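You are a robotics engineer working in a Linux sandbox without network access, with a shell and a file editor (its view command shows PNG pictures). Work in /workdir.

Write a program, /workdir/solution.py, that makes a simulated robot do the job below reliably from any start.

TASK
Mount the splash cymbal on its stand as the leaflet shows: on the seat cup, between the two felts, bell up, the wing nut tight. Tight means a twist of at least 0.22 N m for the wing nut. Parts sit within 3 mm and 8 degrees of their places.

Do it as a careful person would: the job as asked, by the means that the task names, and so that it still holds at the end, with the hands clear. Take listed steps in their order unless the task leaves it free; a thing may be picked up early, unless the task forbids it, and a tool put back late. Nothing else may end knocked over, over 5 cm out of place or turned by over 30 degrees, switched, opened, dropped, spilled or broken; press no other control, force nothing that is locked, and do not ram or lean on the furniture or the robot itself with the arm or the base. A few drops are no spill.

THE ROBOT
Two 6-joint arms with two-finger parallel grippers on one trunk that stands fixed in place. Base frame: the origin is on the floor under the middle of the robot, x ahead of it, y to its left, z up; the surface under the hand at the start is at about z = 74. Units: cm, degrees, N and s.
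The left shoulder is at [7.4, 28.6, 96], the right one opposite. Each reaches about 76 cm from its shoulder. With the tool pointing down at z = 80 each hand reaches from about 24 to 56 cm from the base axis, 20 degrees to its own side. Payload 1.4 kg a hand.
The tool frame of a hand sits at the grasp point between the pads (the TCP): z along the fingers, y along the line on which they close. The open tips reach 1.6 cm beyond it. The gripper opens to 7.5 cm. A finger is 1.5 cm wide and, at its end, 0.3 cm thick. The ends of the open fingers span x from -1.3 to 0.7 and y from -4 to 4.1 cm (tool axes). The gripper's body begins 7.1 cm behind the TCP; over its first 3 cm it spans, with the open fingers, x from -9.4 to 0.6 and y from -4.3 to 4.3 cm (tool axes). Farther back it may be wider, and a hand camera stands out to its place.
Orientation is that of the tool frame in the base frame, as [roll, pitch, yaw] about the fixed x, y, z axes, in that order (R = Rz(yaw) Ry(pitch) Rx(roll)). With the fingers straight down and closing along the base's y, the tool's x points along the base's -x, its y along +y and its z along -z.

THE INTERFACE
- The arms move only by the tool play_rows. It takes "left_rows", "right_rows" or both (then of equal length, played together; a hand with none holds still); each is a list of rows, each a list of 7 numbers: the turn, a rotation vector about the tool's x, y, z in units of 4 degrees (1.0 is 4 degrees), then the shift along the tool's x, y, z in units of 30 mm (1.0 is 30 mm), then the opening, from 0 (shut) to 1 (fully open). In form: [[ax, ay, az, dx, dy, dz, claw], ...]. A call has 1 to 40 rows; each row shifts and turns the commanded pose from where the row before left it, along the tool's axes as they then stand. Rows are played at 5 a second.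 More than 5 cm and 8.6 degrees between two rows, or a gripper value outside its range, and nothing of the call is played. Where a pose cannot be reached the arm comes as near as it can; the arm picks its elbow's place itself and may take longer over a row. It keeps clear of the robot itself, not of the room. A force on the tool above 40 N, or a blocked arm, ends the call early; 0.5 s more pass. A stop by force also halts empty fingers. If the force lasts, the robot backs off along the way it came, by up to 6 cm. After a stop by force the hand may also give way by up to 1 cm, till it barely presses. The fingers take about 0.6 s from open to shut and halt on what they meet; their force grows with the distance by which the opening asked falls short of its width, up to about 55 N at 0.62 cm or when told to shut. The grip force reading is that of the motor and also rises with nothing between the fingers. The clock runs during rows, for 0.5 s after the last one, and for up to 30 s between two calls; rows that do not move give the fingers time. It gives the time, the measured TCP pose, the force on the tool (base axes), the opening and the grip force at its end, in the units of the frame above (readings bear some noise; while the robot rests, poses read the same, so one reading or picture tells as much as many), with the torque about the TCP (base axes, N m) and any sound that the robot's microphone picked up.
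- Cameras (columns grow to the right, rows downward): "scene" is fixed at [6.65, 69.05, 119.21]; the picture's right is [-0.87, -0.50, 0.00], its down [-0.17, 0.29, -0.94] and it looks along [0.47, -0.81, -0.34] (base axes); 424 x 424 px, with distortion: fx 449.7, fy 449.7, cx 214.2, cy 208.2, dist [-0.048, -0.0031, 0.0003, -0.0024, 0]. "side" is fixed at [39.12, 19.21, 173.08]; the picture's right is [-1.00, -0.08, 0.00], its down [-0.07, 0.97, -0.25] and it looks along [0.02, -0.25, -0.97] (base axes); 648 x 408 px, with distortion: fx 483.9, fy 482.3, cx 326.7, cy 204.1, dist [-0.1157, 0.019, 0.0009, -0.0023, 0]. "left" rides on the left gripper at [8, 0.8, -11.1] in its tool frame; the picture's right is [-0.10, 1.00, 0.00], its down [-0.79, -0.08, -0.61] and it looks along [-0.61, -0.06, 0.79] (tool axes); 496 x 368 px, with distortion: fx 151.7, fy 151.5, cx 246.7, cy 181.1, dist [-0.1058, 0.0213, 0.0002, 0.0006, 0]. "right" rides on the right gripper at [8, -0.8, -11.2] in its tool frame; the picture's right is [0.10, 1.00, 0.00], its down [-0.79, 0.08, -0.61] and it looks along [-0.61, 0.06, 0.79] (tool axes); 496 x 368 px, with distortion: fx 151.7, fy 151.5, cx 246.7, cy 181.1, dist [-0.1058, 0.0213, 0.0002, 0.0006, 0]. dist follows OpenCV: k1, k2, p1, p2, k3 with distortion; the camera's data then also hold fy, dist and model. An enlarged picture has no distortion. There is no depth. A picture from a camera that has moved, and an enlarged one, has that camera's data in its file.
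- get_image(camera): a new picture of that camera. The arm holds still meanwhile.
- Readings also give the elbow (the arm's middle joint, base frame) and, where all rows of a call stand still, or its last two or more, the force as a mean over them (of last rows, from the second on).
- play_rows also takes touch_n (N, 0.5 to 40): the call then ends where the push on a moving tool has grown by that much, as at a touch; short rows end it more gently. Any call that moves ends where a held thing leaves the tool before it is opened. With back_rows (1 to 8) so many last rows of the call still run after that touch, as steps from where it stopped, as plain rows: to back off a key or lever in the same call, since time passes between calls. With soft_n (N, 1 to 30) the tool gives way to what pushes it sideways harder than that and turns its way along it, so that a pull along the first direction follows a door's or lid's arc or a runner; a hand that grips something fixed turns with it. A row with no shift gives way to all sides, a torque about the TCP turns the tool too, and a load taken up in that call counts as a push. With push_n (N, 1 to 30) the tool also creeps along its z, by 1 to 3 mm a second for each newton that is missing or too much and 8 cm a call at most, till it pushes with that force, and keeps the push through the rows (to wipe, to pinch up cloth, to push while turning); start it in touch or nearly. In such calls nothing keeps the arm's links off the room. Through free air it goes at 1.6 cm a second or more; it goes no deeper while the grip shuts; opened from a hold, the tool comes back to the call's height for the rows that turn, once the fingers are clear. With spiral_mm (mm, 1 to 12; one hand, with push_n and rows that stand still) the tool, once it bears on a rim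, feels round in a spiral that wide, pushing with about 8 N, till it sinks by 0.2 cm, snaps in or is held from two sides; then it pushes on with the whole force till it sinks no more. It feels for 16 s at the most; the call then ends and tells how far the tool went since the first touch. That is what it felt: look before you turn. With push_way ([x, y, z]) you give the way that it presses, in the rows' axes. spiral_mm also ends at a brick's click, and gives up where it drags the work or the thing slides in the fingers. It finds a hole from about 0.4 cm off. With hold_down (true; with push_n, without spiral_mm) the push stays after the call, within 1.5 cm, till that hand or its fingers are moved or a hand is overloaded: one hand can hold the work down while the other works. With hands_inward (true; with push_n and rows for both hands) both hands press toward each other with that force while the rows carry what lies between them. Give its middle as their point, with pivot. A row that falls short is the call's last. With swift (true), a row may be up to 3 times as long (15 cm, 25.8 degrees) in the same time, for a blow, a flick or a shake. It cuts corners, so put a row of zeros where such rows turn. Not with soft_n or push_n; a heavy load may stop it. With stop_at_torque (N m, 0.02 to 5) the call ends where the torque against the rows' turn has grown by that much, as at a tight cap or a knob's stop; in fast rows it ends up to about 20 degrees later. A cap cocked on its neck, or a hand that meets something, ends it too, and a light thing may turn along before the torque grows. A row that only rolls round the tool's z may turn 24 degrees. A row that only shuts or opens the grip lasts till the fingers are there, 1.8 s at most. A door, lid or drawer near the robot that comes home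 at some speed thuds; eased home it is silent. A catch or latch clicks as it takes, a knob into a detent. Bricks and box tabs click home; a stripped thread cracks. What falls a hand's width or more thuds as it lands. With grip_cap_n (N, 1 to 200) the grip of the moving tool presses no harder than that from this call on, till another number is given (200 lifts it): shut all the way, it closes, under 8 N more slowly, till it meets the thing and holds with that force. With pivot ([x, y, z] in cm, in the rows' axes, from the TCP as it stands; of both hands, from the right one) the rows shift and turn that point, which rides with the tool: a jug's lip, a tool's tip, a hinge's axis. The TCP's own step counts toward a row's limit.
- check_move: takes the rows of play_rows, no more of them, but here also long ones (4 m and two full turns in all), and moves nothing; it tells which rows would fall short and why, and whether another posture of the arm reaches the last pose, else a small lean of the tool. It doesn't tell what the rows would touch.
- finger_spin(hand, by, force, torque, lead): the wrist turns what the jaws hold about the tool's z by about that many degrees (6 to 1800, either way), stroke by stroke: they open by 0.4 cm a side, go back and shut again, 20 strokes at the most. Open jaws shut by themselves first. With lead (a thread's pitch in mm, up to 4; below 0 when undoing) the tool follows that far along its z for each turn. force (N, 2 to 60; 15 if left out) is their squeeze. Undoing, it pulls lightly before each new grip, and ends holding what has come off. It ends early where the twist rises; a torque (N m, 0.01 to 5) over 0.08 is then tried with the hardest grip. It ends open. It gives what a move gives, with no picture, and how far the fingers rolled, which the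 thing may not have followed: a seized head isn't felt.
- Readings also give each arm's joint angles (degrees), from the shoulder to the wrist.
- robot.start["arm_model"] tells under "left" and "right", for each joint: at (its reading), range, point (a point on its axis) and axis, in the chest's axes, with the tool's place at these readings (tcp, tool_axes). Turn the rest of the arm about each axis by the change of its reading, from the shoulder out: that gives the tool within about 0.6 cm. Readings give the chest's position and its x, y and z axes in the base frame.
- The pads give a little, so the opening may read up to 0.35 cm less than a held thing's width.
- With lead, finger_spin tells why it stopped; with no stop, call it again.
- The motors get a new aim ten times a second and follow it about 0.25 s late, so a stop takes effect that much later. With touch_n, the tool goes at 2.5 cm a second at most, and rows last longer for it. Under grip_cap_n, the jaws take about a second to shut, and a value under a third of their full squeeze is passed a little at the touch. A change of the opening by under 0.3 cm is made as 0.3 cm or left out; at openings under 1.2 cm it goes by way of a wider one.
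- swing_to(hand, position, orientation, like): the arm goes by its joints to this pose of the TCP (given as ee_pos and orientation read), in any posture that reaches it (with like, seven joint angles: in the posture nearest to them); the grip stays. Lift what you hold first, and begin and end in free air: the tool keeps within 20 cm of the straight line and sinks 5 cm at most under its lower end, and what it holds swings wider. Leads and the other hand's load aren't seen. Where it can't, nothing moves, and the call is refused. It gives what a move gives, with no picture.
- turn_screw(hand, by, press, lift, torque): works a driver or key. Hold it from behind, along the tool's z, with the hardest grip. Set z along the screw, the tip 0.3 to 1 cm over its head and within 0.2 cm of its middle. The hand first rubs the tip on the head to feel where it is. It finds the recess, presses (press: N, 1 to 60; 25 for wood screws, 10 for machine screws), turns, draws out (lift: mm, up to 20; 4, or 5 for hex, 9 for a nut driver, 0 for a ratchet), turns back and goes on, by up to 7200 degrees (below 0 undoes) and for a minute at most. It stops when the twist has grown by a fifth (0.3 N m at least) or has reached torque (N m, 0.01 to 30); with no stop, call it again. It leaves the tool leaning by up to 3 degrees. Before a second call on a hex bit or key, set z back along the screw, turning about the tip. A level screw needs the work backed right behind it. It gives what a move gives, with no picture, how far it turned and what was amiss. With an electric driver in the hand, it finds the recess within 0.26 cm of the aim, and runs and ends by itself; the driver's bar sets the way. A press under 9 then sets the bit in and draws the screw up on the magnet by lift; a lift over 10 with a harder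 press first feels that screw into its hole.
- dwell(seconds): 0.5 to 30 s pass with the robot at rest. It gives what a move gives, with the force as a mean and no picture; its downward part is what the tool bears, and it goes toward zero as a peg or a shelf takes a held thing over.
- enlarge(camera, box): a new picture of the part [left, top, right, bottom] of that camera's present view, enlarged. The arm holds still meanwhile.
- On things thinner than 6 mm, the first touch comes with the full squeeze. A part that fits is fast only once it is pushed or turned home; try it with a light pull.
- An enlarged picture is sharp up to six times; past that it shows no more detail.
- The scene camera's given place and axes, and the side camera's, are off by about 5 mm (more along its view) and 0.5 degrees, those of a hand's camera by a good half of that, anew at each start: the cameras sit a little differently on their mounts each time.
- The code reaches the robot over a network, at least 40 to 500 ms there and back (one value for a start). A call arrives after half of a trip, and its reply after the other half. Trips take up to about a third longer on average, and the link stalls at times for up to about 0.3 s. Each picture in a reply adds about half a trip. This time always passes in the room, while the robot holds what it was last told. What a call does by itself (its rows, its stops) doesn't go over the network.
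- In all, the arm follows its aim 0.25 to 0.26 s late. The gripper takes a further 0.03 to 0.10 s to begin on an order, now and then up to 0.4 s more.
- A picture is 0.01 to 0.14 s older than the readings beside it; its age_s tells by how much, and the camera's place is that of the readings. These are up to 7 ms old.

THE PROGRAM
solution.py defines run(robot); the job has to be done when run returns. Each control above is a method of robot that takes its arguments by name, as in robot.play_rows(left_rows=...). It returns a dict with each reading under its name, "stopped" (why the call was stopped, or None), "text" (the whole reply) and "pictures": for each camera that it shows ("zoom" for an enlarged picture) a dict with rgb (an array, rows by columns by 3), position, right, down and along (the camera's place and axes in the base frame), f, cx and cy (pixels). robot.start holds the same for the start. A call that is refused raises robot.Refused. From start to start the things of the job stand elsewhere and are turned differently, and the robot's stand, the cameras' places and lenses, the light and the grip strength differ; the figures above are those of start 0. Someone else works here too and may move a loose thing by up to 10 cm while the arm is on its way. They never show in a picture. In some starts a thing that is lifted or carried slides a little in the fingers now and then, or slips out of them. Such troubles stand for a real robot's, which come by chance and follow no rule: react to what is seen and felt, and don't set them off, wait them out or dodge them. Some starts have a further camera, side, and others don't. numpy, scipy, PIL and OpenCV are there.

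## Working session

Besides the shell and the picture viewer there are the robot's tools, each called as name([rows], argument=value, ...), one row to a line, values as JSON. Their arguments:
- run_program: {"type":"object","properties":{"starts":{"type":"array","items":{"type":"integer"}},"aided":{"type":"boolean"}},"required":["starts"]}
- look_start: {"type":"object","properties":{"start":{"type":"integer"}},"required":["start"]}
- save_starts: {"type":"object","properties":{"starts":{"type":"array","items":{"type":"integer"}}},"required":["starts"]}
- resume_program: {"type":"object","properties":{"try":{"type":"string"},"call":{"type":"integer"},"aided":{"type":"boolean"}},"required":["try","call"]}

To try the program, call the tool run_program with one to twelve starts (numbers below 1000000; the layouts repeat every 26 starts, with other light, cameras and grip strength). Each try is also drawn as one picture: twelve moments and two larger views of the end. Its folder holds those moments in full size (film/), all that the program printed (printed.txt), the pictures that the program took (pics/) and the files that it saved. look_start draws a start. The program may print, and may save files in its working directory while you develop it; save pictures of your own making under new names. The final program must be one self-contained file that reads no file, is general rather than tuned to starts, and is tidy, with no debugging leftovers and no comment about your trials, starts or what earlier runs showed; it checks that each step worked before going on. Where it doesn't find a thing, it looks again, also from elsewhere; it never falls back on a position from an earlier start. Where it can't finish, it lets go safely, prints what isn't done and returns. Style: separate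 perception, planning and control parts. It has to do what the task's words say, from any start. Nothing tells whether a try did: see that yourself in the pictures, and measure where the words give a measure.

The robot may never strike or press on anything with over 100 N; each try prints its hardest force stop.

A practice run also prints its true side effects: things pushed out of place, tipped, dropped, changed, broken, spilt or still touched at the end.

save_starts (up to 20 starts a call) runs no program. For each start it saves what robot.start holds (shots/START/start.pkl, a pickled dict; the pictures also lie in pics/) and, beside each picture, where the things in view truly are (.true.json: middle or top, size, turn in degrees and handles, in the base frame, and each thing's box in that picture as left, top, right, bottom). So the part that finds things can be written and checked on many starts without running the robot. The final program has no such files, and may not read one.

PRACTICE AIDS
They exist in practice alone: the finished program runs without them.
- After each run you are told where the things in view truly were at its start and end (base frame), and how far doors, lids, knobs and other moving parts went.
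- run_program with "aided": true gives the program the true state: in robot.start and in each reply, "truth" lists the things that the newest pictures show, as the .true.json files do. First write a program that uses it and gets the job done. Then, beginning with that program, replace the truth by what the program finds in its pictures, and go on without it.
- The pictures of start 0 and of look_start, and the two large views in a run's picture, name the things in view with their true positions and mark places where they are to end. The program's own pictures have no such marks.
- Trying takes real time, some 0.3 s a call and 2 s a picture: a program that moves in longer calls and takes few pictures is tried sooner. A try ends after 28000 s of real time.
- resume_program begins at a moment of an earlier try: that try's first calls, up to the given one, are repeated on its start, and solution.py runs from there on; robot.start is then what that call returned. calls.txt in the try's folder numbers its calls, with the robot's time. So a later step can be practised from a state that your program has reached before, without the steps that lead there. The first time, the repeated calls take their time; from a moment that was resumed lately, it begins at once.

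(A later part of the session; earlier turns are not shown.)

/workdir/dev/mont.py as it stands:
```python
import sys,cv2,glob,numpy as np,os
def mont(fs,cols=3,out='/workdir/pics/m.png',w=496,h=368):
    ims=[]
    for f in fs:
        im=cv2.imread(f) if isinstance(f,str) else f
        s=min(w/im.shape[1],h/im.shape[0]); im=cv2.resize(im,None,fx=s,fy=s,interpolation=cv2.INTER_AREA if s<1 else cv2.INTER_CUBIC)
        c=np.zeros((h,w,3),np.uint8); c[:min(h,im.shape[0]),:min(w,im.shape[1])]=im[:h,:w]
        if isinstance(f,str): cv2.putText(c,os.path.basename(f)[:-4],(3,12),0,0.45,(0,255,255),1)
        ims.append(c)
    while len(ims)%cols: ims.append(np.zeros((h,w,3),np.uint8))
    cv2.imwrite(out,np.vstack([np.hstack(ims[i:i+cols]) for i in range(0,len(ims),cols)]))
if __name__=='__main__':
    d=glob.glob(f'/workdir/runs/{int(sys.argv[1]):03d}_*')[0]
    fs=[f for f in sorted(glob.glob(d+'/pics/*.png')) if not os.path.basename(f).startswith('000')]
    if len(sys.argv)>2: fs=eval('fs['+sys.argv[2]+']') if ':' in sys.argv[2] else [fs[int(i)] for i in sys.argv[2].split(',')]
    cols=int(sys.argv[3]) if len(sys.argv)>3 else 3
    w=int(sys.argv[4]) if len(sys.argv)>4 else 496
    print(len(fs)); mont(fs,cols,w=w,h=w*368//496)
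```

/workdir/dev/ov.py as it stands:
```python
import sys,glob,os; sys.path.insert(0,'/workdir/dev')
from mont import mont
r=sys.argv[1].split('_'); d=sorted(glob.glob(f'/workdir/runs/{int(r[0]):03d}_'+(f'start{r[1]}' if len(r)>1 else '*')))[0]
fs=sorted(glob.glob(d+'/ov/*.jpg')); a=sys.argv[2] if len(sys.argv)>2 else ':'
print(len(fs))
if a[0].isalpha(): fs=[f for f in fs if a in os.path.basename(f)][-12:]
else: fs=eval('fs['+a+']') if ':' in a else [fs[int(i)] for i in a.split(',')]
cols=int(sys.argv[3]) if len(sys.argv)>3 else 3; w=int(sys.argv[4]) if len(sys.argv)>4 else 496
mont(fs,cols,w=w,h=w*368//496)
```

```bash
cd /workdir; grep -v "gauge wing nut True 0.[78]" runs/025_start8/printed.txt | cut -c1-170 | head -48; ls runs/025_start8/ov | head -20 | tr '\n' ' '; python3 dev/ov.py 025 0:8 4 372
```

```text
saved 218 survey
saved 218 mount0
saved 218 mount1
saved 218 mount2
saved 218 mount3
saved 218 fasten4
#224 look r board 1.00 stand 0.28 d [0.12 0.05 0.1 ] [ 0.08 -0.19  0.16]
#225 confirm wing nut r az-33 l46 False 0.42 [-0.01 -0.33 -0.02] t90
#226 find wing nut r True 0.81 [ 41.22 -21.41  75.81] t91 y-122 | truth [40.7, -21.4, 75.8] y-122.0 t90
Setback: the wing nut is not where it was.
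#230 look r board 0.99 stand 0.35 d [ 0.01 -0.02 -0.03] [-0.01 -0.01  0.06]
#231 confirm wing nut r az-33 l42 True 0.80 [-0.04  0.02  0.02] t91
#236 take True w 4.4 F [-0.1, -0.1, 2.9] off [-0.36  0.24  0.1 ]
#239 lifted 4.4 | truth [40.6, -21.4, 80.7] y-119.0 t89
#247 down az87 l50 4.4 [ 42.39 -22.03  76.41] t1 | truth [42.1, -21.9, 76.5] y160.0 t3 [-1.9, 1.3, 2.1]
#251 find wing nut r True 0.76 [ 42.51 -21.97  76.08] t1 y-19 | truth [42.1, -21.9, 76.1] y160.0 t0
#258 confirm wing nut r az71 l32 True 0.79 [-0.05  0.25 -0.02] t1
#263 take True w 4.48 F [0.6, 0.5, -0.1] off [-0.02  0.1   0.03]
#282 look r board 0.60 stand 0.50 d [0.06 0.   0.04] [-0.   -0.07 -0.01]
#285 lower True az92 l31 F [-1.1, -1.2, 0.1] w 4.48
#295 screw r False az92 l31 -> az-19 l31 w 4.48 T [ 0.05 -0.04  0.05  0.06  0.03  0.09  0.04  0.08  0.03  0.07] Fz -0.2 lat 4.2 [45.0, 2.0, 83.3] yaw-90.0 tilt0
#297 engage True [0.06]
#321 screw l False az-23 l33 -> az-81 l33 w 4.44 T [-0.05  0.    0.04  0.03  0.04] Fz 2.8 lat 3.9 [45.0, 2.0, 83.3] yaw-90.0 tilt0
#325 gauge wing nut True 0.64 rod 0.98 hole [ 0.08 -0.   -0.38] t1.2 y-168 d [0.12 0.   0.02] | truth [45.0, 2.0, 92.6] y11.0 t0
#336 screw l False az12 l33 -> az-82 l33 w 1.78 T [-0.08  0.06  0.07  0.07  0.06  0.05  0.02  0.1 ] Fz 1.2 lat 3.6 [45.0, 2.0, 83.3] yaw-90.0 tilt0
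#351 screw l False az10 l33 -> az-81 l32 w 4.44 T [-0.04  0.06  0.08  0.07  0.09  0.01  0.02  0.02] Fz 2.8 lat 3.8 [45.0, 2.0, 83.3] yaw-90.0 tilt0
#366 screw l False az8 l33 -> az-82 l32 w 1.78 T [0.   0.07 0.06 0.08 0.08 0.08 0.04 0.02] Fz 1.1 lat 3.9 [45.0, 2.0, 83.3] yaw-90.0 tilt0
#381 screw l False az8 l33 -> az-82 l32 w 4.48 T [-0.02  0.11  0.06  0.07  0.08  0.05  0.04  0.05] Fz 2.7 lat 3.5 [45.0, 2.0, 83.3] yaw-90.0 tilt0
#397 screw l False az9 l33 -> az-82 l32 w 1.78 T [-0.06  0.07  0.04  0.03  0.05  0.11  0.06  0.08] Fz 1.2 lat 4.5 [45.0, 2.0, 83.3] yaw-90.0 tilt0
#411 screw l False az9 l33 -> az-81 l32 w 4.44 T [-0.06  0.09  0.03  0.05  0.09  0.02  0.05  0.02] Fz 2.9 lat 2.7 [45.0, 2.0, 83.3] yaw-90.0 tilt0
#426 screw l False az8 l32 -> az-82 l32 w 1.78 T [-0.03  0.04  0.05  0.04  0.03  0.05  0.04] Fz 3.1 lat 3.9 [45.0, 2.0, 83.3] yaw-90.0 tilt0
#440 screw l False az8 l33 -> az-82 l32 w 4.44 T [-0.03  0.06  0.06  0.06  0.06  0.02  0.04  0.06] Fz 4.0 lat 3.1 [45.0, 2.0, 83.3] yaw-90.0 tilt0
#454 screw l False az8 l33 -> az-82 l32 w 1.78 T [0.01 0.06 0.04 0.05 0.04 0.04 0.02] Fz 0.7 lat 2.9 [45.0, 2.0, 83.3] yaw-90.0 tilt0
#468 screw l False az7 l33 -> az-83 l33 w 4.44 T [-0.07  0.06  0.05  0.05  0.08  0.06  0.06  0.  ] Fz 2.5 lat 4.7 [45.0, 2.0, 83.3] yaw-90.0 tilt0
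#483 screw l False az7 l33 -> az-82 l33 w 1.78 T [0.06 0.04 0.11 0.07 0.01 0.05 0.09 0.05] Fz 13.8 lat 3.7 [45.0, 2.0, 83.3] yaw-90.0 tilt0
#498 screw l False az8 l33 -> az-82 l32 w 4.44 T [ 0.05  0.05  0.11  0.05  0.05  0.07  0.07 -0.01] Fz 13.6 lat 4.1 [45.1, 1.9, 83.3] yaw-90.0 tilt0
#512 screw l False az8 l33 -> az-82 l32 w 1.78 T [-0.01  0.04  0.03  0.04  0.07  0.07  0.06] Fz 13.1 lat 3.6 [45.1, 1.9, 83.3] yaw-90.0 tilt0
#527 screw l False az9 l33 -> az-81 l32 w 4.48 T [-0.05  0.04  0.07  0.07  0.07  0.08  0.02  0.06] Fz 13.7 lat 3.1 [45.1, 1.9, 83.3] yaw-91.0 tilt0
#542 screw l False az7 l33 -> az-82 l33 w 1.78 T [0.01 0.07 0.07 0.09 0.06 0.02 0.05] Fz 12.7 lat 3.0 [45.1, 1.9, 83.3] yaw-91.0 tilt0
#558 screw l False az10 l33 -> az-81 l32 w 4.48 T [0.07 0.07 0.03 0.05 0.09 0.02 0.08 0.07] Fz 13.7 lat 4.4 [45.1, 1.9, 83.3] yaw-91.0 tilt0
#573 screw l False az8 l33 -> az-82 l32 w 1.78 T [0.04 0.05 0.07 0.06 0.09 0.06 0.02 0.01] Fz 11.8 lat 4.8 [45.1, 1.9, 83.3] yaw-91.0 tilt0
#588 screw l False az10 l33 -> az-81 l32 w 4.44 T [ 0.03  0.05  0.06  0.03  0.04  0.07  0.06 -0.02] Fz 12.7 lat 3.8 [45.1, 1.9, 83.3] yaw-91.0 tilt0
#602 screw l False az7 l33 -> az-81 l33 w 1.78 T [0.01 0.07 0.03 0.04 0.02 0.03 0.01] Fz 12.8 lat 2.9 [45.1, 1.9, 83.3] yaw-91.0 tilt0
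#617 screw l False az10 l33 -> az-82 l32 w 4.44 T [-0.01  0.02  0.11  0.1   0.04  0.06  0.01  0.08] Fz 12.1 lat 3.4 [45.1, 1.9, 83.3] yaw-91.0 tilt0
#631 screw l False az7 l33 -> az-82 l33 w 1.78 T [-0.02  0.04  0.09  0.04  0.03  0.04  0.03] Fz 13.0 lat 2.7 [45.1, 1.9, 83.3] yaw-91.0 tilt0
#646 screw l False az10 l33 -> az-81 l32 w 4.48 T [0.03 0.01 0.1  0.02 0.04 0.04 0.05 0.01] Fz 13.3 lat 3.7 [45.1, 1.9, 83.3] yaw-91.0 tilt0
#661 screw l True az9 l33 -> az-58 l33 w 1.66 T [-0.01  0.11  0.22  0.09  0.27  0.34  0.39  0.45] Fz 14.0 lat 2.7 [45.2, 1.9, 83.3] yaw-91.0 tilt0
saved 666 withdraw
001_look.jpg 002_confirm.jpg 003_find_wing nut.jpg 004_look.jpg 005_confirm.jpg 006_lifted.jpg 007_down.jpg 008_find_wing nut.jpg 009_confirm.jpg 010_gauge.jpg 011_gauge.jpg 012_gauge.jpg 013_gauge.jpg 014_look.jpg 015_gauge.jpg 016_gauge.jpg 017_gauge.jpg 018_gauge.jpg 18
```

View /workdir/pics/m.png

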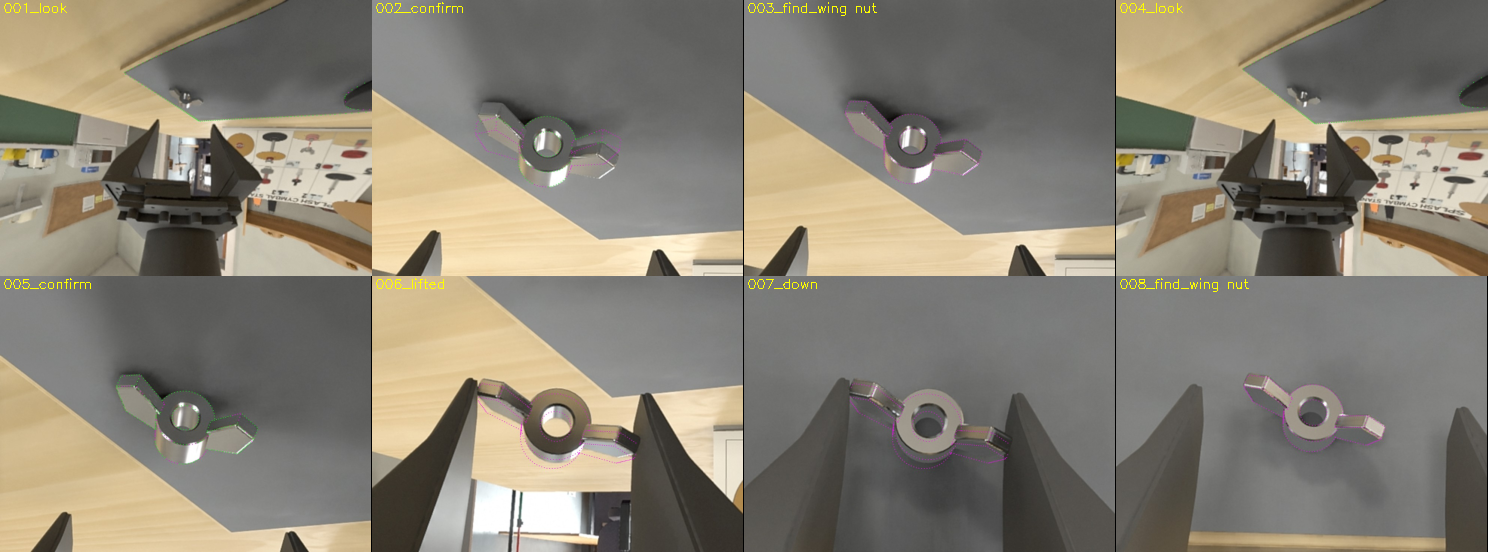

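View /workdir/runs/025_start8/film.png

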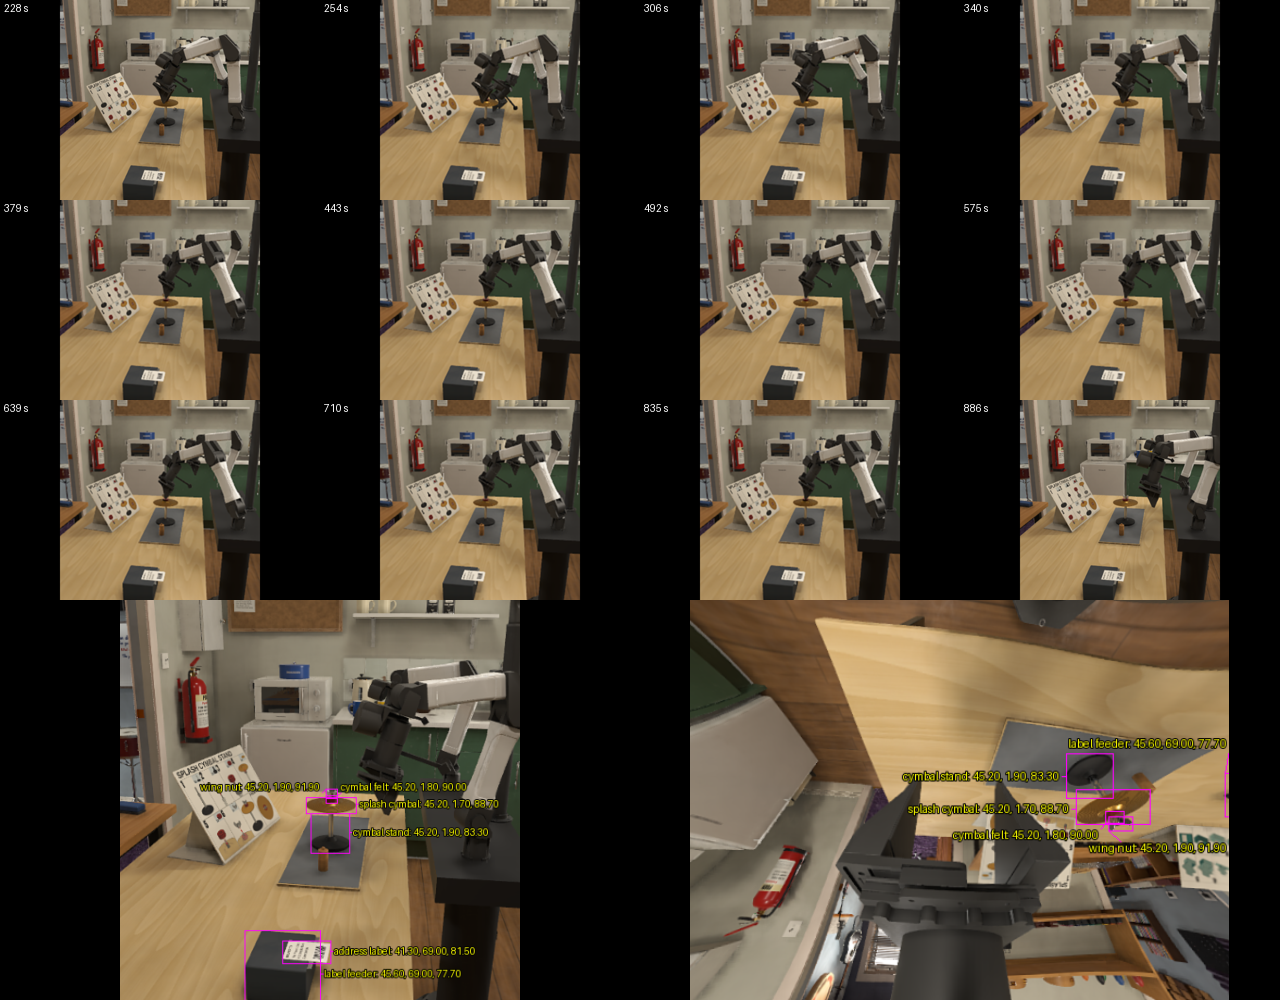

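```bash
cd /workdir && ls && wc -l src/*.py && ls runs | tail -10 && cat dev/build.py
```

```text
dev
pics
runs
shots
solution.py
src
start0
  106 src/a_geometry.py
  251 src/b_shapes.py
  168 src/c_fitting.py
  257 src/d_scene.py
  271 src/e_planning.py
  242 src/f_arm.py
  303 src/g_job.py
 1598 total
019_start8
020_start1
021_start1
021_start2
021_start5
021_start8
022_start1
023_start1
024_start8
025_start8
import sys,glob
src=''.join(open(f).read() for f in sorted(glob.glob('/workdir/src/*.py')))
open('/workdir/dev/core2.py','w').write(src)
for extra in sys.argv[1:]: src+='\n'+open(f'/workdir/dev/{extra}.py').read()
open('/workdir/solution.py','w').write(src.rstrip()+'\n')
compile(src,'solution.py','exec')
```

```bash
cd /workdir && cat src/g_job.py
```

```text
# ======================================================================================
# Control: the job
# ======================================================================================

class Job:
    ATTEMPTS = 9
    TIGHT = 0.4  # N m beyond the joints' friction, well over the 0.22 N m asked for
    LIGHT, FIRM = 3.0, 14.0  # N on the nut; the firm push keeps the loose stand from turning along
    SURVEYS = [(30, 18, 99, -10, 18), (34, 22, 103, -15, 28), (26, 24, 101, -20, 12)]  # left hand; azimuth, lean

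    def __init__(self, robot):
        self.arms = [Arm(robot, "right"), Arm(robot, "left")]
        self.scene = Scene(self.arms)
        self.planner = Planner(self.scene)
        self.surveyed = self.tight = False
        self.twists = []  # readings while the nut runs free
        self.strained = 0  # degrees turned against nearly the full twist

    def do(self):
        self.persevere(self.survey)
        for part in self.scene.parts[:-1]:
            self.persevere(self.mount, part)
        self.persevere(self.fasten, self.scene.parts[-1])

    def leave(self):
        self.persevere(self.withdraw)

    def persevere(self, step, *arguments):
        for attempt in range(1, self.ATTEMPTS + 1):
            try:
                self.let_go()
                return step(*arguments)
            except Setback as setback:
                print(f"Setback: {setback}.")
                if attempt == self.ATTEMPTS:
                    raise

    def withdraw(self):
        for arm in self.arms if self.surveyed else ():
            self.go(arm, self.planner.rest(arm))

    def undone(self):
        steps = [f"the {part.kind.name} is not mounted" for part in self.scene.parts if not part.mounted]
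        return steps + ["the wing nut is not tight"] * (not self.tight)

    # Getting about and finding things

    def other(self, arm):
        return self.arms[arm is self.arms[0]]

    def go(self, arm, pose):
        for q in self.planner.route(arm, pose):
            arm.travel(q)

    def survey(self):
        scene = self.scene
        for x, y, z, azimuth, lean in self.SURVEYS:
            for arm in sorted(self.arms, key=lambda arm: arm.sign * arm.pose.p[1]):
                arm.travel(arm.joints_for([Pose([x, y * arm.sign, z], leaning(azimuth * arm.sign, lean))])[0][0])
            views = {arm: wide_view(arm) for arm in self.arms}
            for arm, view in views.items():
                if not arm.calibrated:
                    calibrate_camera(arm, view)
            if all(arm.calibrated for arm in self.arms) and scene.find_board(list(views.values())):
                break
        else:
            raise Setback("the board was not found")
        self.surveyed = True
        for part in sorted([scene.stand, *scene.parts], key=lambda part: "brass dark red edge".index(part.kind.look)):
            for arm in self.arms[::-1] if part.kind is CYMBAL else self.arms:
                if scene.find(part, arm, views[arm]):
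                    break
        felts = [part for part in scene.parts if part.kind is FELT]
        if all(felt.known for felt in felts):
            nearer_first = sorted((felt.pose for felt in felts), key=lambda pose: length(pose.p - scene.stand.pose.p))
            for felt, pose in zip(felts, nearer_first):
                felt.pose, felt.origin = pose, pose.p

    def seek(self, part):
        """Look from one place after another for a part that is not known; on the rod first."""
        scene = self.scene
        if not part.known and part is not scene.stand:
            for arm in self.arms:
                self.go(arm, self.planner.post(arm))
            scene.find_on_rod(part, self.arms)
            self.check_stand()
        for arm, pose in () if part.known else self.planner.viewpoints(part):
            self.go(arm, pose)
            if scene.find(part, arm, scene.look(arm)):
                break
        if not part.known:
            raise Setback(f"the {part.kind.name} was not found")

    def check_stand(self):
        if not self.scene.stand.known:
            raise Setback("the stand is not where it was")

    # Taking and putting down

    def fetch(self, arm, part, pose):
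        """Take a part with a planned grip, and lift it."""
        kind, offset = part.kind, part.pose.inv() @ pose
        self.go(self.other(arm), self.planner.post(self.other(arm)))
        arm.grip(kind.opening)
        self.go(arm, way_in(kind, pose)[0])
        wide = self.scene.look(arm)
        self.check_stand()
        if not self.scene.confirm(part, arm, wide):
            self.scene.find(part, arm, wide)
            raise Setback(f"the {kind.name} is not where it was")
        pose = part.pose @ offset
        for waypoint in way_in(kind, pose)[1:]:
            arm.settle(waypoint, 0.15)
        if kind is NUT and part.pose.tilt() > LYING:  # one of its wing tips lies on the board
            arm.press([pose] * 4, part.hold, np.linspace(0, self.LIGHT, 4))
        if not arm.take(part):
            self.back_off(arm, kind)
            raise Setback(f"the grip missed the {kind.name}")
        arm.move(arm.pose.shifted(5 * UP))

    def back_off(self, arm, kind):
        """Open the fingers and take them off the part."""
        if arm.load:
            arm.unload()
        arm.grip(kind.opening)
        for waypoint in way_out(kind, arm.pose):
            arm.move(waypoint)

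    def put_down(self, arm):
        """Stand the held part where it came from."""
        part = arm.load
        pose, = cheapest(self.planner.setting_down(arm, part, arm.pose, part.pose),
                         f"the {part.kind.name} cannot be put down")
        self.go(arm, pose.shifted(4 * UP))
        self.scene.look(arm)
        arm.settle(pose.shifted(UP), 0.15)
        arm.move(pose, free=False)
        self.back_off(arm, part.kind)
        self.scene.find(part, arm, self.scene.look(arm))

    def stand_up(self, part):
        for _ in range(3):
            if part.pose.tilt() < LYING:
                return
            arm, pose = self.planner.righting(part)
            self.fetch(arm, part, pose)
            self.put_down(arm)
            self.seek(part)
        if part.pose.tilt() > LYING:
            raise Setback(f"the {part.kind.name} does not stay upright")

    def let_go(self):
        """Free both hands after a setback."""
        for arm in self.arms:
            part = arm.load
            if part and (part.mounted or not part.known):
                arm.relax()
                self.back_off(arm, part.kind)
            elif part:
                lift = self.scene.on_rod(ROD_TOP + 1.5)[2] - part.hole[2]
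                if lift > 0 and length((part.hole - self.scene.stand.pose.p)[:2]) < 2:
                    arm.move(arm.pose.shifted(lift * UP), free=False)
                self.put_down(arm)

    # Putting a part on the rod

    def mount(self, part):
        self.seek(self.scene.stand)
        self.seek(part)
        if not part.mounted:
            self.stand_up(part)
            arm, pose = self.planner.grasp(part)
            self.fetch(arm, part, pose)
            self.thread(arm, part)
            self.back_off(arm, part.kind)
            self.check_seat(part, self.arms)

    def holding(self, arm, height):
        """The pose that holds the load upright with its hole at a height over the rod's top."""
        return upright(arm.pose, arm.load.pose, self.scene.on_rod(ROD_TOP + height - arm.load.kind.hole))

    def measure(self, arm):
        """Where the hole of the load is, from the rod's top."""
        part = arm.load
        seen = self.scene.gauge(part, self.arms)
        self.check_stand()
        if not seen:
            raise Setback(f"the {part.kind.name} is not seen in the fingers")
        return part.hole - self.scene.on_rod(ROD_TOP)

    def thread(self, arm, part):
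        """Bring the held part over the rod and down on it."""
        for _ in range(4):
            self.go(arm, self.planner.threading(arm, part.kind, arm.pose, part.pose)[0])
            self.measure(arm)
            self.centre(arm)
            if self.lower(arm) and (part.kind is not NUT or self.engage(arm)):
                part.mounted = True
                return
            arm.move(self.holding(arm, 1.5), free=False)
        raise Setback(f"the {part.kind.name} does not go on the rod")

    def centre(self, arm):
        for _ in range(4):
            arm.settle(self.holding(arm, 1.2), 0.08)
            arm.move(self.holding(arm, 0.5))
            if length(self.measure(arm)[:2]) < 0.15 and arm.load.pose.tilt() < 3:
                return
        raise Setback(f"the {arm.load.kind.name} does not stay over the rod")

    def lower(self, arm):
        """Let the load down the rod in steps; tells whether it got all the way."""
        part, depth = arm.load, arm.load.kind.depth
        for height in np.linspace(0.1, -depth, int(depth / 0.7) + 2):
            arm.move(self.holding(arm, height), free=False)
            if part.hole[2] > self.scene.on_rod(ROD_TOP + height + 0.8)[2]:
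                return False
        miss = self.measure(arm)
        return length(miss[:2]) < 0.3 and miss[2] < 0.7 - depth

    def check_seat(self, part, arms):
        self.scene.find_on_rod(part, arms)
        self.check_stand()
        if not part.mounted:
            raise Setback(f"the {part.kind.name} is not on its seat")

    # Screwing the nut on

    def fasten(self, nut):
        self.mount(nut)
        arm, lean, low, high = self.planner.strokes(nut)
        self.go(self.other(arm), self.planner.rest(self.other(arm)))
        arm.grip(arm.OPENING)
        self.go(arm, astride(nut, low + 45, lean).shifted(2.5 * UP))
        self.check_seat(nut, [arm])
        arm.move(astride(nut, low + 45, lean))
        for _ in range(40):
            if self.stroke(arm, nut, lean, low, high):
                break
        else:
            raise Setback("the wing nut does not get tight")
        self.back_off(arm, NUT)
        self.check_seat(nut, [arm])
        if nut.pose.p[2] > self.scene.on_rod(nut.seat + 0.3)[2]:
            raise Setback("the wing nut sticks before it meets the felt")
        self.tight = True

    def engage(self, arm):
        """Turn the held nut onto the thread; tells whether it then resists a light pull."""
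        middle, half = self.planner.swivel(arm, [arm.pose, *way_out(NUT, arm.pose)], arm.load.pose.p)
        self.screw(arm, min(half - middle, 110))
        height = arm.pose.p[2]
        arm.move(arm.pose.shifted(0.9 * UP), free=False)
        caught = arm.pose.p[2] - height < 0.5
        arm.relax()
        return caught

    def stroke(self, arm, nut, lean, low, high):
        """Swing back, grip the nut by its hub or its wing tips and turn it on; tells whether it is tight."""
        now = bearing(arm.pose.R[:, 2])
        start = high - (high - bearing(nut.pose.R[:, 0])) % 90
        arm.trace([astride(nut, now + s * (start - now), lean) for s in arm.easing(abs(start - now) / 8)])
        self.check_seat(nut, [arm])
        start += wrapped(bearing(nut.pose.R[:, 0]) - start, 90)
        arm.settle(astride(nut, min(start, high + 3), lean), 0.15, 2)
        arm.grip(0)
        tight = False
        if min(abs(arm.width - 2 * half) for half in (HUB_RADIUS, NUT.radius)) < 0.4:
            arm.load = nut
            tight = self.screw(arm, start - low)
            arm.unload()
        arm.grip(arm.OPENING)
        return tight

    def screw(self, arm, angle):
        """Turn the held nut clockwise by an angle at the most; tells whether it has got tight."""
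        nut = arm.load
        start, point = arm.pose, nut.hold
        idle = np.median(self.twists + [0.05] * 3)
        near = nut.pose.p[2] < self.scene.on_rod(nut.seat + 0.3)[2]
        turned = push = twist = 0
        while turned < angle and twist < self.TIGHT and self.strained < 30:
            step = min(np.clip((self.TIGHT - twist) / 0.025, 5, 15), angle - turned) if push else 0
            pushes = np.linspace(push, self.FIRM if near or twist > 0.12 else max(push, self.LIGHT), 4)[1:]
            angles = np.linspace(turned, turned + step, 4)[1:]
            arm.press([start.turned(yawed(-a), point) for a in angles], point, pushes)
            turned, push, twist = turned + step, pushes[-1], arm.reading("torque")[2] - idle
            if step and not near:
                self.twists.append(twist + idle)
            self.strained += step * (near and twist > 0.75 * self.TIGHT)
        arm.relax()
        return twist >= self.TIGHT or self.strained >= 30


def run(robot):
    job = Job(robot)
    for step in job.do, job.leave:
        try:
            step()
        except (Setback, robot.Refused) as trouble:
            print(f"Stopped: {trouble}.")
    print("Not done: " + ", ".join(job.undone()) + "." if job.undone() else "The cymbal is mounted.")
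```

```bash
cd /workdir && cat src/a_geometry.py src/b_shapes.py
```

```text
"""Mount a splash cymbal on its stand: seat cup, felt, cymbal, felt, wing nut.

Perception fits the outlines of known shapes to the hand cameras' pictures, planning picks
hand poses and routes that are reachable and clear, control moves the soft arms and does the
steps. Lengths are in cm. Azimuths, leans and tilts are in degrees, rotation vectors and
joint angles in radians.
"""
from itertools import product
from typing import NamedTuple

import cv2
import numpy as np
from scipy.ndimage import binary_erosion, gaussian_filter, gaussian_filter1d, maximum_filter, maximum_filter1d
from scipy.spatial import ConvexHull, KDTree
from scipy.spatial.transform import Rotation


# ======================================================================================
# Geometry
# ======================================================================================

UP = np.array([0.0, 0.0, 1.0])


def length(v):
    return np.linalg.norm(v, axis=-1)


def unit(v):
    return v / (length(v)[..., None] + 1e-12)


def turn(vector):
    return Rotation.from_rotvec(vector).as_matrix()


def turn_of(matrix):
    return Rotation.from_matrix(matrix).as_rotvec()


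def turn_between(a, b):
    """The shortest rotation that takes the unit vector a to b."""
    axis = np.cross(a, b)
    return turn(unit(axis) * np.arctan2(length(axis), a @ b))


def yawed(degrees):
    return turn(UP * np.radians(degrees))


def bearing(v):
    return np.degrees(np.arctan2(v[1], v[0]))


def wrapped(degrees, period=360):
    return (degrees + period / 2) % period - period / 2


def leaning(azimuth, lean, roll=0.0):
    """Tool axes with the fingers leaning from straight down toward an azimuth."""
    return Rotation.from_euler("ZYZ", [azimuth, 180 - lean, roll], degrees=True).as_matrix()


def spread(shift, degrees):
    """Standard deviations of a pose: three shifts and three turns."""
    return np.r_[np.broadcast_to(shift, 3), np.radians(np.broadcast_to(degrees, 3))] + 1e-6


def circle(radius, height, count):
    angles = np.linspace(0, 2 * np.pi, count, endpoint=False)
    return np.c_[radius * np.cos(angles), radius * np.sin(angles), np.full(count, height)]


class Pose:
    """A position p and axes R."""

    def __init__(self, p=(0, 0, 0), R=np.eye(3)):
        self.p, self.R = np.array(p, float), np.array(R, float)

    def __matmul__(self, other):
        return Pose(self.out(other.p), self.R @ other.R)

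    def inv(self):
        return Pose(-self.p @ self.R, self.R.T)

    def out(self, x):
        return np.asarray(x) @ self.R.T + self.p

    def into(self, x):
        return (np.asarray(x) - self.p) @ self.R

    def shifted(self, d):
        return Pose(self.p + d, self.R)

    def moved(self, d):
        return Pose(self.p + d[:3], turn(d[3:]) @ self.R)

    def turned(self, R, centre):
        return Pose(centre + R @ (self.p - centre), R @ self.R)

    def minus(self, other):
        return np.r_[self.p - other.p, turn_of(self.R @ other.R.T)]

    def tilt(self):
        return np.degrees(np.arccos(np.clip(self.R[2, 2], -1, 1)))


# ======================================================================================
# Shapes
# ======================================================================================
# A contour is a list of pieces (points, tangents, outward directions, look). The look names
# the colour step across the outline; "edge" stands for any step.

class Lathe:
    """A solid of revolution; its profile runs (radius, height) with the solid on its left."""

    def __init__(self, profile, looks, creases=()):
        self.profile, self.looks, self.creases = np.array(profile, float), looks, creases
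        step = np.diff(self.profile, axis=0)
        self.normals = unit(np.c_[step[:, 1], -step[:, 0]])
        rings = [ring for a, b in zip(self.profile, self.profile[1:])
                 for ring in np.linspace(a, b, int(length(b - a) / 1.5) + 1, endpoint=False)]
        self.points = np.vstack([circle(r, h, int(5 * r) + 4) for r, h in rings])

    def contour(self, eye, spacing):
        return [*self.rims(eye, spacing), *self.flanks(eye, spacing)]

    def rims(self, eye, spacing):
        for i, (r, h) in enumerate(self.profile[1:-1], 1):
            (a, b), (c, d) = self.normals[i - 1:i + 1]
            if self.looks[i] is None or a * d - b * c <= 0:
                continue
            radial = circle(1, 0, int(np.clip(2 * np.pi * r / spacing, 12, 160)))
            x, tangent = r * radial + h * UP, np.cross(UP, radial)
            below, above = a * radial + b * UP, c * radial + d * UP
            sees_below, sees_above = ((n * (eye - x)).sum(1) > 0 for n in (below, above))
            rim, crease = sees_below != sees_above, sees_below & sees_above & (i in self.creases)
            yield x[rim], tangent[rim], (below + above)[rim], self.looks[i]
            yield x[crease], tangent[crease], (below - above)[crease], "edge"

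    def flanks(self, eye, spacing):
        for (r0, h0), (r1, h1), (a, b), look in zip(self.profile, self.profile[1:], self.normals, self.looks):
            if a < 0.3 or look is None:
                continue
            cos = (r0 - b / a * (eye[2] - h0)) / max(length(eye[:2]), 1e-6)
            for side in (1, -1) if abs(cos) < 1 else ():
                radial = yawed(bearing(eye) + side * np.degrees(np.arccos(cos)))[:, 0]
                yield straight(r0 * radial + h0 * UP, r1 * radial + h1 * UP, a * radial + b * UP, look, spacing)

    def hides(self, eye, x):
        d = x - eye
        far = 1 - 0.12 / length(d)
        rise = np.where(abs(d[:, 2]) < 1e-9, 1e-9, d[:, 2])
        hit = np.zeros(len(x), bool)
        for (r0, h0), (r1, h1) in zip(self.profile, self.profile[1:]):
            if h0 == h1:
                t = (h0 - eye[2]) / rise
                r = length(eye[:2] + t[:, None] * d[:, :2])
                hit |= (t > 0) & (t < far) & (r > min(r0, r1)) & (r < max(r0, r1))
                continue
            slope = (r1 - r0) / (h1 - h0)
            r_eye = r0 + slope * (eye[2] - h0)
            a = (d[:, :2] ** 2).sum(1) - (slope * rise) ** 2
            b = d[:, :2] @ eye[:2] - r_eye * slope * rise
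            disc = b * b - a * (eye[:2] @ eye[:2] - r_eye ** 2)
            cuts = disc > 1e-3 * a * a / (d * d).sum(1)
            for sign in (1, -1):
                t = (-b + sign * np.sqrt(np.maximum(disc, 0))) / (a + 1e-12)
                z = eye[2] + t * rise
                hit |= cuts & (t > 0) & (t < far) & (z > min(h0, h1)) & (z < max(h0, h1))
        return hit


class Hull:
    """A convex body."""

    def __init__(self, points):
        self.points = np.array(points, float)
        planes = np.unique(ConvexHull(self.points).equations.round(6), axis=0)
        self.normals, self.offsets = planes[:, :3], -planes[:, 3]

    def hides(self, eye, x):
        rate = (x - eye) @ self.normals.T
        t = (self.offsets - 0.01 - self.normals @ eye) / np.where(abs(rate) < 1e-9, 1e-9, rate)
        return np.where(rate < 0, t, 0).max(1) < np.where(rate >= 0, t, 1).min(1)

    def distance(self, x):
        return (x @ self.normals.T - self.offsets).max(-1)


class Plate(Hull):
    """A convex outline in the x-z plane, drawn out along y."""

    def __init__(self, outline, half):
        super().__init__([(x, y, z) for y in (-half, half) for x, z in outline])
        on_face = abs(self.points @ self.normals.T - self.offsets) < 1e-4
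        self.edges = [(self.points[a], self.points[b], np.flatnonzero(on_face[a] & on_face[b]))
                      for a in range(len(on_face)) for b in range(a) if (on_face[a] & on_face[b]).sum() == 2]

    def contour(self, eye, spacing):
        facing = self.normals @ eye > self.offsets
        return [straight(a, b, self.normals[f] + self.normals[g] * (1 if facing[f] != facing[g] else -1),
                         "edge", spacing) for a, b, (f, g) in self.edges if facing[f] or facing[g]]


class Wire:
    """A bare outline; side tells on which side of it, as it is seen, the body lies."""

    def __init__(self, points, side, look, spacing=0.0):
        self.points, self.side, self.look, self.spacing = np.array(points, float), side, look, spacing

    def contour(self, eye, spacing):
        return [straight(a, b, self.side * unit(np.cross(b - a, eye - a)), self.look, max(spacing, self.spacing))
                for a, b in zip(self.points, self.points[1:])]

    def hides(self, eye, x):
        return np.zeros(len(x), bool)


def straight(a, b, outward, look, spacing):
    count = int(length(b - a) / spacing)
    s = (np.arange(count)[:, None] + 0.5) / max(count, 1)
    return a + s * (b - a), 0 * s + unit(b - a), 0 * s + outward, look


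def block(xs, ys, zs):
    return list(product(xs, ys, zs))


class Thing:
    """Solids at a pose; a soft thing is scaled along its own axes."""

    def __init__(self, solids, pose=Pose()):
        self.solids, self.pose, self.scale = solids, pose, np.ones(3)

    def local(self, x):
        return self.pose.into(x) / self.scale

    def points(self):
        return self.pose.out(np.vstack([solid.points for solid in self.solids]))

    def hides(self, eye, x):
        eye, x = self.local(eye), self.local(x)
        return np.any([solid.hides(eye, x) for solid in self.solids], axis=0)


class Kind(NamedTuple):
    """What a part looks like and how it is handled; heights count from its lower face."""
    name: str
    solids: list
    look: str
    radius: float
    height: float
    rests: tuple = ((0, 0),)  # tilt and roll of each way in which it can lie
    hole: float = 0.0  # height at which the rod enters
    depth: float = 0.0  # how far below the rod's top the hole is brought before the hand opens
    hold: float = 0.0  # height of the point on its axis by which a grip is aimed
    pad: tuple = (0, 0, 1)  # that point in the tool frame
    leans: tuple = (32, 39, 25, 45, 18)  # the first is the best
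    roll: float = 0.0  # of the left hand
    opening: float = 0.0
    squeeze: float = 0.0
    widths: tuple = ()  # least and most opening of a good grip


class Part(Thing):
    def __init__(self, kind, seat=None):
        super().__init__(kind.solids)
        self.kind, self.seat = kind, seat
        self.known = self.mounted = False
        self.origin = None

    @property
    def middle(self):
        return self.pose.out(UP * self.kind.height / 2)

    @property
    def hole(self):
        return self.pose.out(UP * self.kind.hole)

    @property
    def hold(self):
        return self.pose.out(UP * self.kind.hold)

    def gripped(self, hand):
        """The pose that the part takes when the fingers shut on it."""
        closing, axis = hand.R[:, 1], self.pose.R[:, 2]
        if self.kind is CYMBAL:
            outward = unit(hand.p - self.hold)
            return self.pose.turned(turn(np.cross(outward, axis) * np.radians(CYMBAL_SLOPE)), self.hold)
        R = self.pose.R
        if self.kind is FELT:
            across = unit(np.cross(closing, axis))
            R = np.c_[across, np.cross(axis, across), axis]
        return Pose(self.pose.p + closing * (closing @ (hand.p - self.hold)), R)


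BOARD_Z, BOARD_THICKNESS, BOARD_HALF = 74.9, 0.9, np.array([10.64, 27.62])
COLLAR_TOP, SLEEVE_TOP, ROD_TOP, PEG_HEIGHT = 12.2, 15.79, 16.9, 4.8
CYMBAL_SLOPE = 8.0
LEAFLET_GAP = 16.0  # the leaflet leans back from this far behind the board's middle
HUB_RADIUS = 0.945
WING = [(0.9, 0.3), (2, 0.78), (2.27, 1.93), (1.62, 2.37), (0.8, 1.38)]

BOARD = [Wire([(*(BOARD_HALF * s), 0) for s in ((1, -1), (1, 1), (-1, 1), (-1, -1), (1, -1))], 1, "grey", 0.3)]
PEG = [Lathe([(0, 0), (1.5, 0), (1.5, 6), (0.45, 6), (0.45, 6.8), (0, 6.8)], [None] * 6)]
STAND = Kind(
    "stand",
    [Lathe([(0, 0.1), (5.97, 0.15), (5.94, 1.145), (1.8, 1.6), (1, 2.7), (0.795, 2.7), (0.795, 11.32),
            (1.137, 11.32), (1.137, COLLAR_TOP), (0.4, COLLAR_TOP), (0.4, 16.8), (0.3, ROD_TOP), (0, ROD_TOP)],
           [None, "dark", "dark", None, None] + ["edge"] * 7, creases=(8,))],
    "dark", radius=6.0, height=1.6)
CUP = Kind(
    "seat cup",
    [Lathe([(0.45, 0), (1.888, 0.02), (1.888, 0.89), (0.595, 0.89), (0.595, 3.585), (0.45, 3.585), (0.45, 0)],
           ["dark"] * 5 + [None])],
    "dark", radius=1.9, height=3.585, rests=((0, 0), (90, 0), (115.6, 0)),
    depth=4.5, hold=2.5, opening=4.4, squeeze=30, widths=(0.8, 1.5))
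FELT = Kind(
    "felt",
    [Lathe([(0.72, 0), (1.785, 0), (1.785, 1.19), (0.72, 1.19), (0.72, 0)], ["red"] * 3 + ["edge"], creases=(2, 3))],
    "red", radius=1.785, height=1.19, rests=((0, 0), (90, 0)),
    depth=1.6, hold=0.9, opening=6.0, squeeze=4, widths=(2.3, 3.7))
CYMBAL = Kind(
    "cymbal",
    [Lathe([(0.68, 1.2), (1.95, 1.2), (2.65, 0.62), (7.57, 0), (7.6, 0.15), (2.7, 0.72), (2, 1.33), (0.68, 1.33),
            (0.68, 1.2)], [None] * 3 + ["brass"] * 2 + [None, None, "edge"])],
    "brass", radius=7.6, height=1.33, hole=1.2,
    depth=2.6, hold=1.24, pad=(6.28, 0, 0), leans=(85, 80), roll=-90, opening=4.4, squeeze=200, widths=(0.06, 0.6))
NUT = Kind(
    "wing nut",
    [Lathe([(0.43, 0), (HUB_RADIUS, 0), (HUB_RADIUS, 1.37), (0.43, 1.37), (0.43, 0)], ["edge"] * 4, creases=(2, 3)),
     Plate(WING, 0.2), Plate([(-x, z) for x, z in WING], 0.2)],
    "edge", radius=2.27, height=2.37, rests=((0, 0), (90, 0), (90, 18), (90, -18)),
    depth=0.3, hold=1.55, opening=6.5, squeeze=25, widths=(4.15, 4.8))
STACK = [(CUP, COLLAR_TOP), (FELT, 13.09), (CYMBAL, 13.09), (FELT, 14.45), (NUT, 15.9)]  # heights on the stand

FINGER_OUTLINE = np.array([(-3.48, 0, -2.2), (-0.6, 0, 1.53), (0.54, 0, 1.55), (0.6, 0.27, 1.6), (0.6, 0.76, -1.15),
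                           (0.6, 1.36, -2.6)])
FINGER_SECTIONS = [(1.65, -0.65, 0.33), (-1.2, -2.8, 0.85), (-6, -7, 2.4), (-7.1, -9.4, 2.4)]  # z, back, thickness
HAND_BODY = [Hull(block((-9.4, 0.7), (-5, 5), (-10.5, -7.1))), Hull(block((-7.6, -1.2), (-3.2, 3.2), (-24, -10)))]
HAND_CAMERA = Hull(block((0, 10.5), (-3, 3), (-15, -10.5)))
LINK_RADIUS = 4.5


def finger_wires(width):
    return [Wire((FINGER_OUTLINE + [0, width / 2, 0]) * [1, side, 1], -side, "dark") for side in (1, -1)]


def hand_solids(width):
    solids = list(HAND_BODY)
    for side in (1, -1):
        rings = [block((back, 0.68), (side * (width / 2 - 0.03), side * (width / 2 + thickness)), [z])
                 for z, back, thickness in FINGER_SECTIONS]
        solids += [Hull(a + b) for a, b in zip(rings, rings[1:])]
    return solids
```

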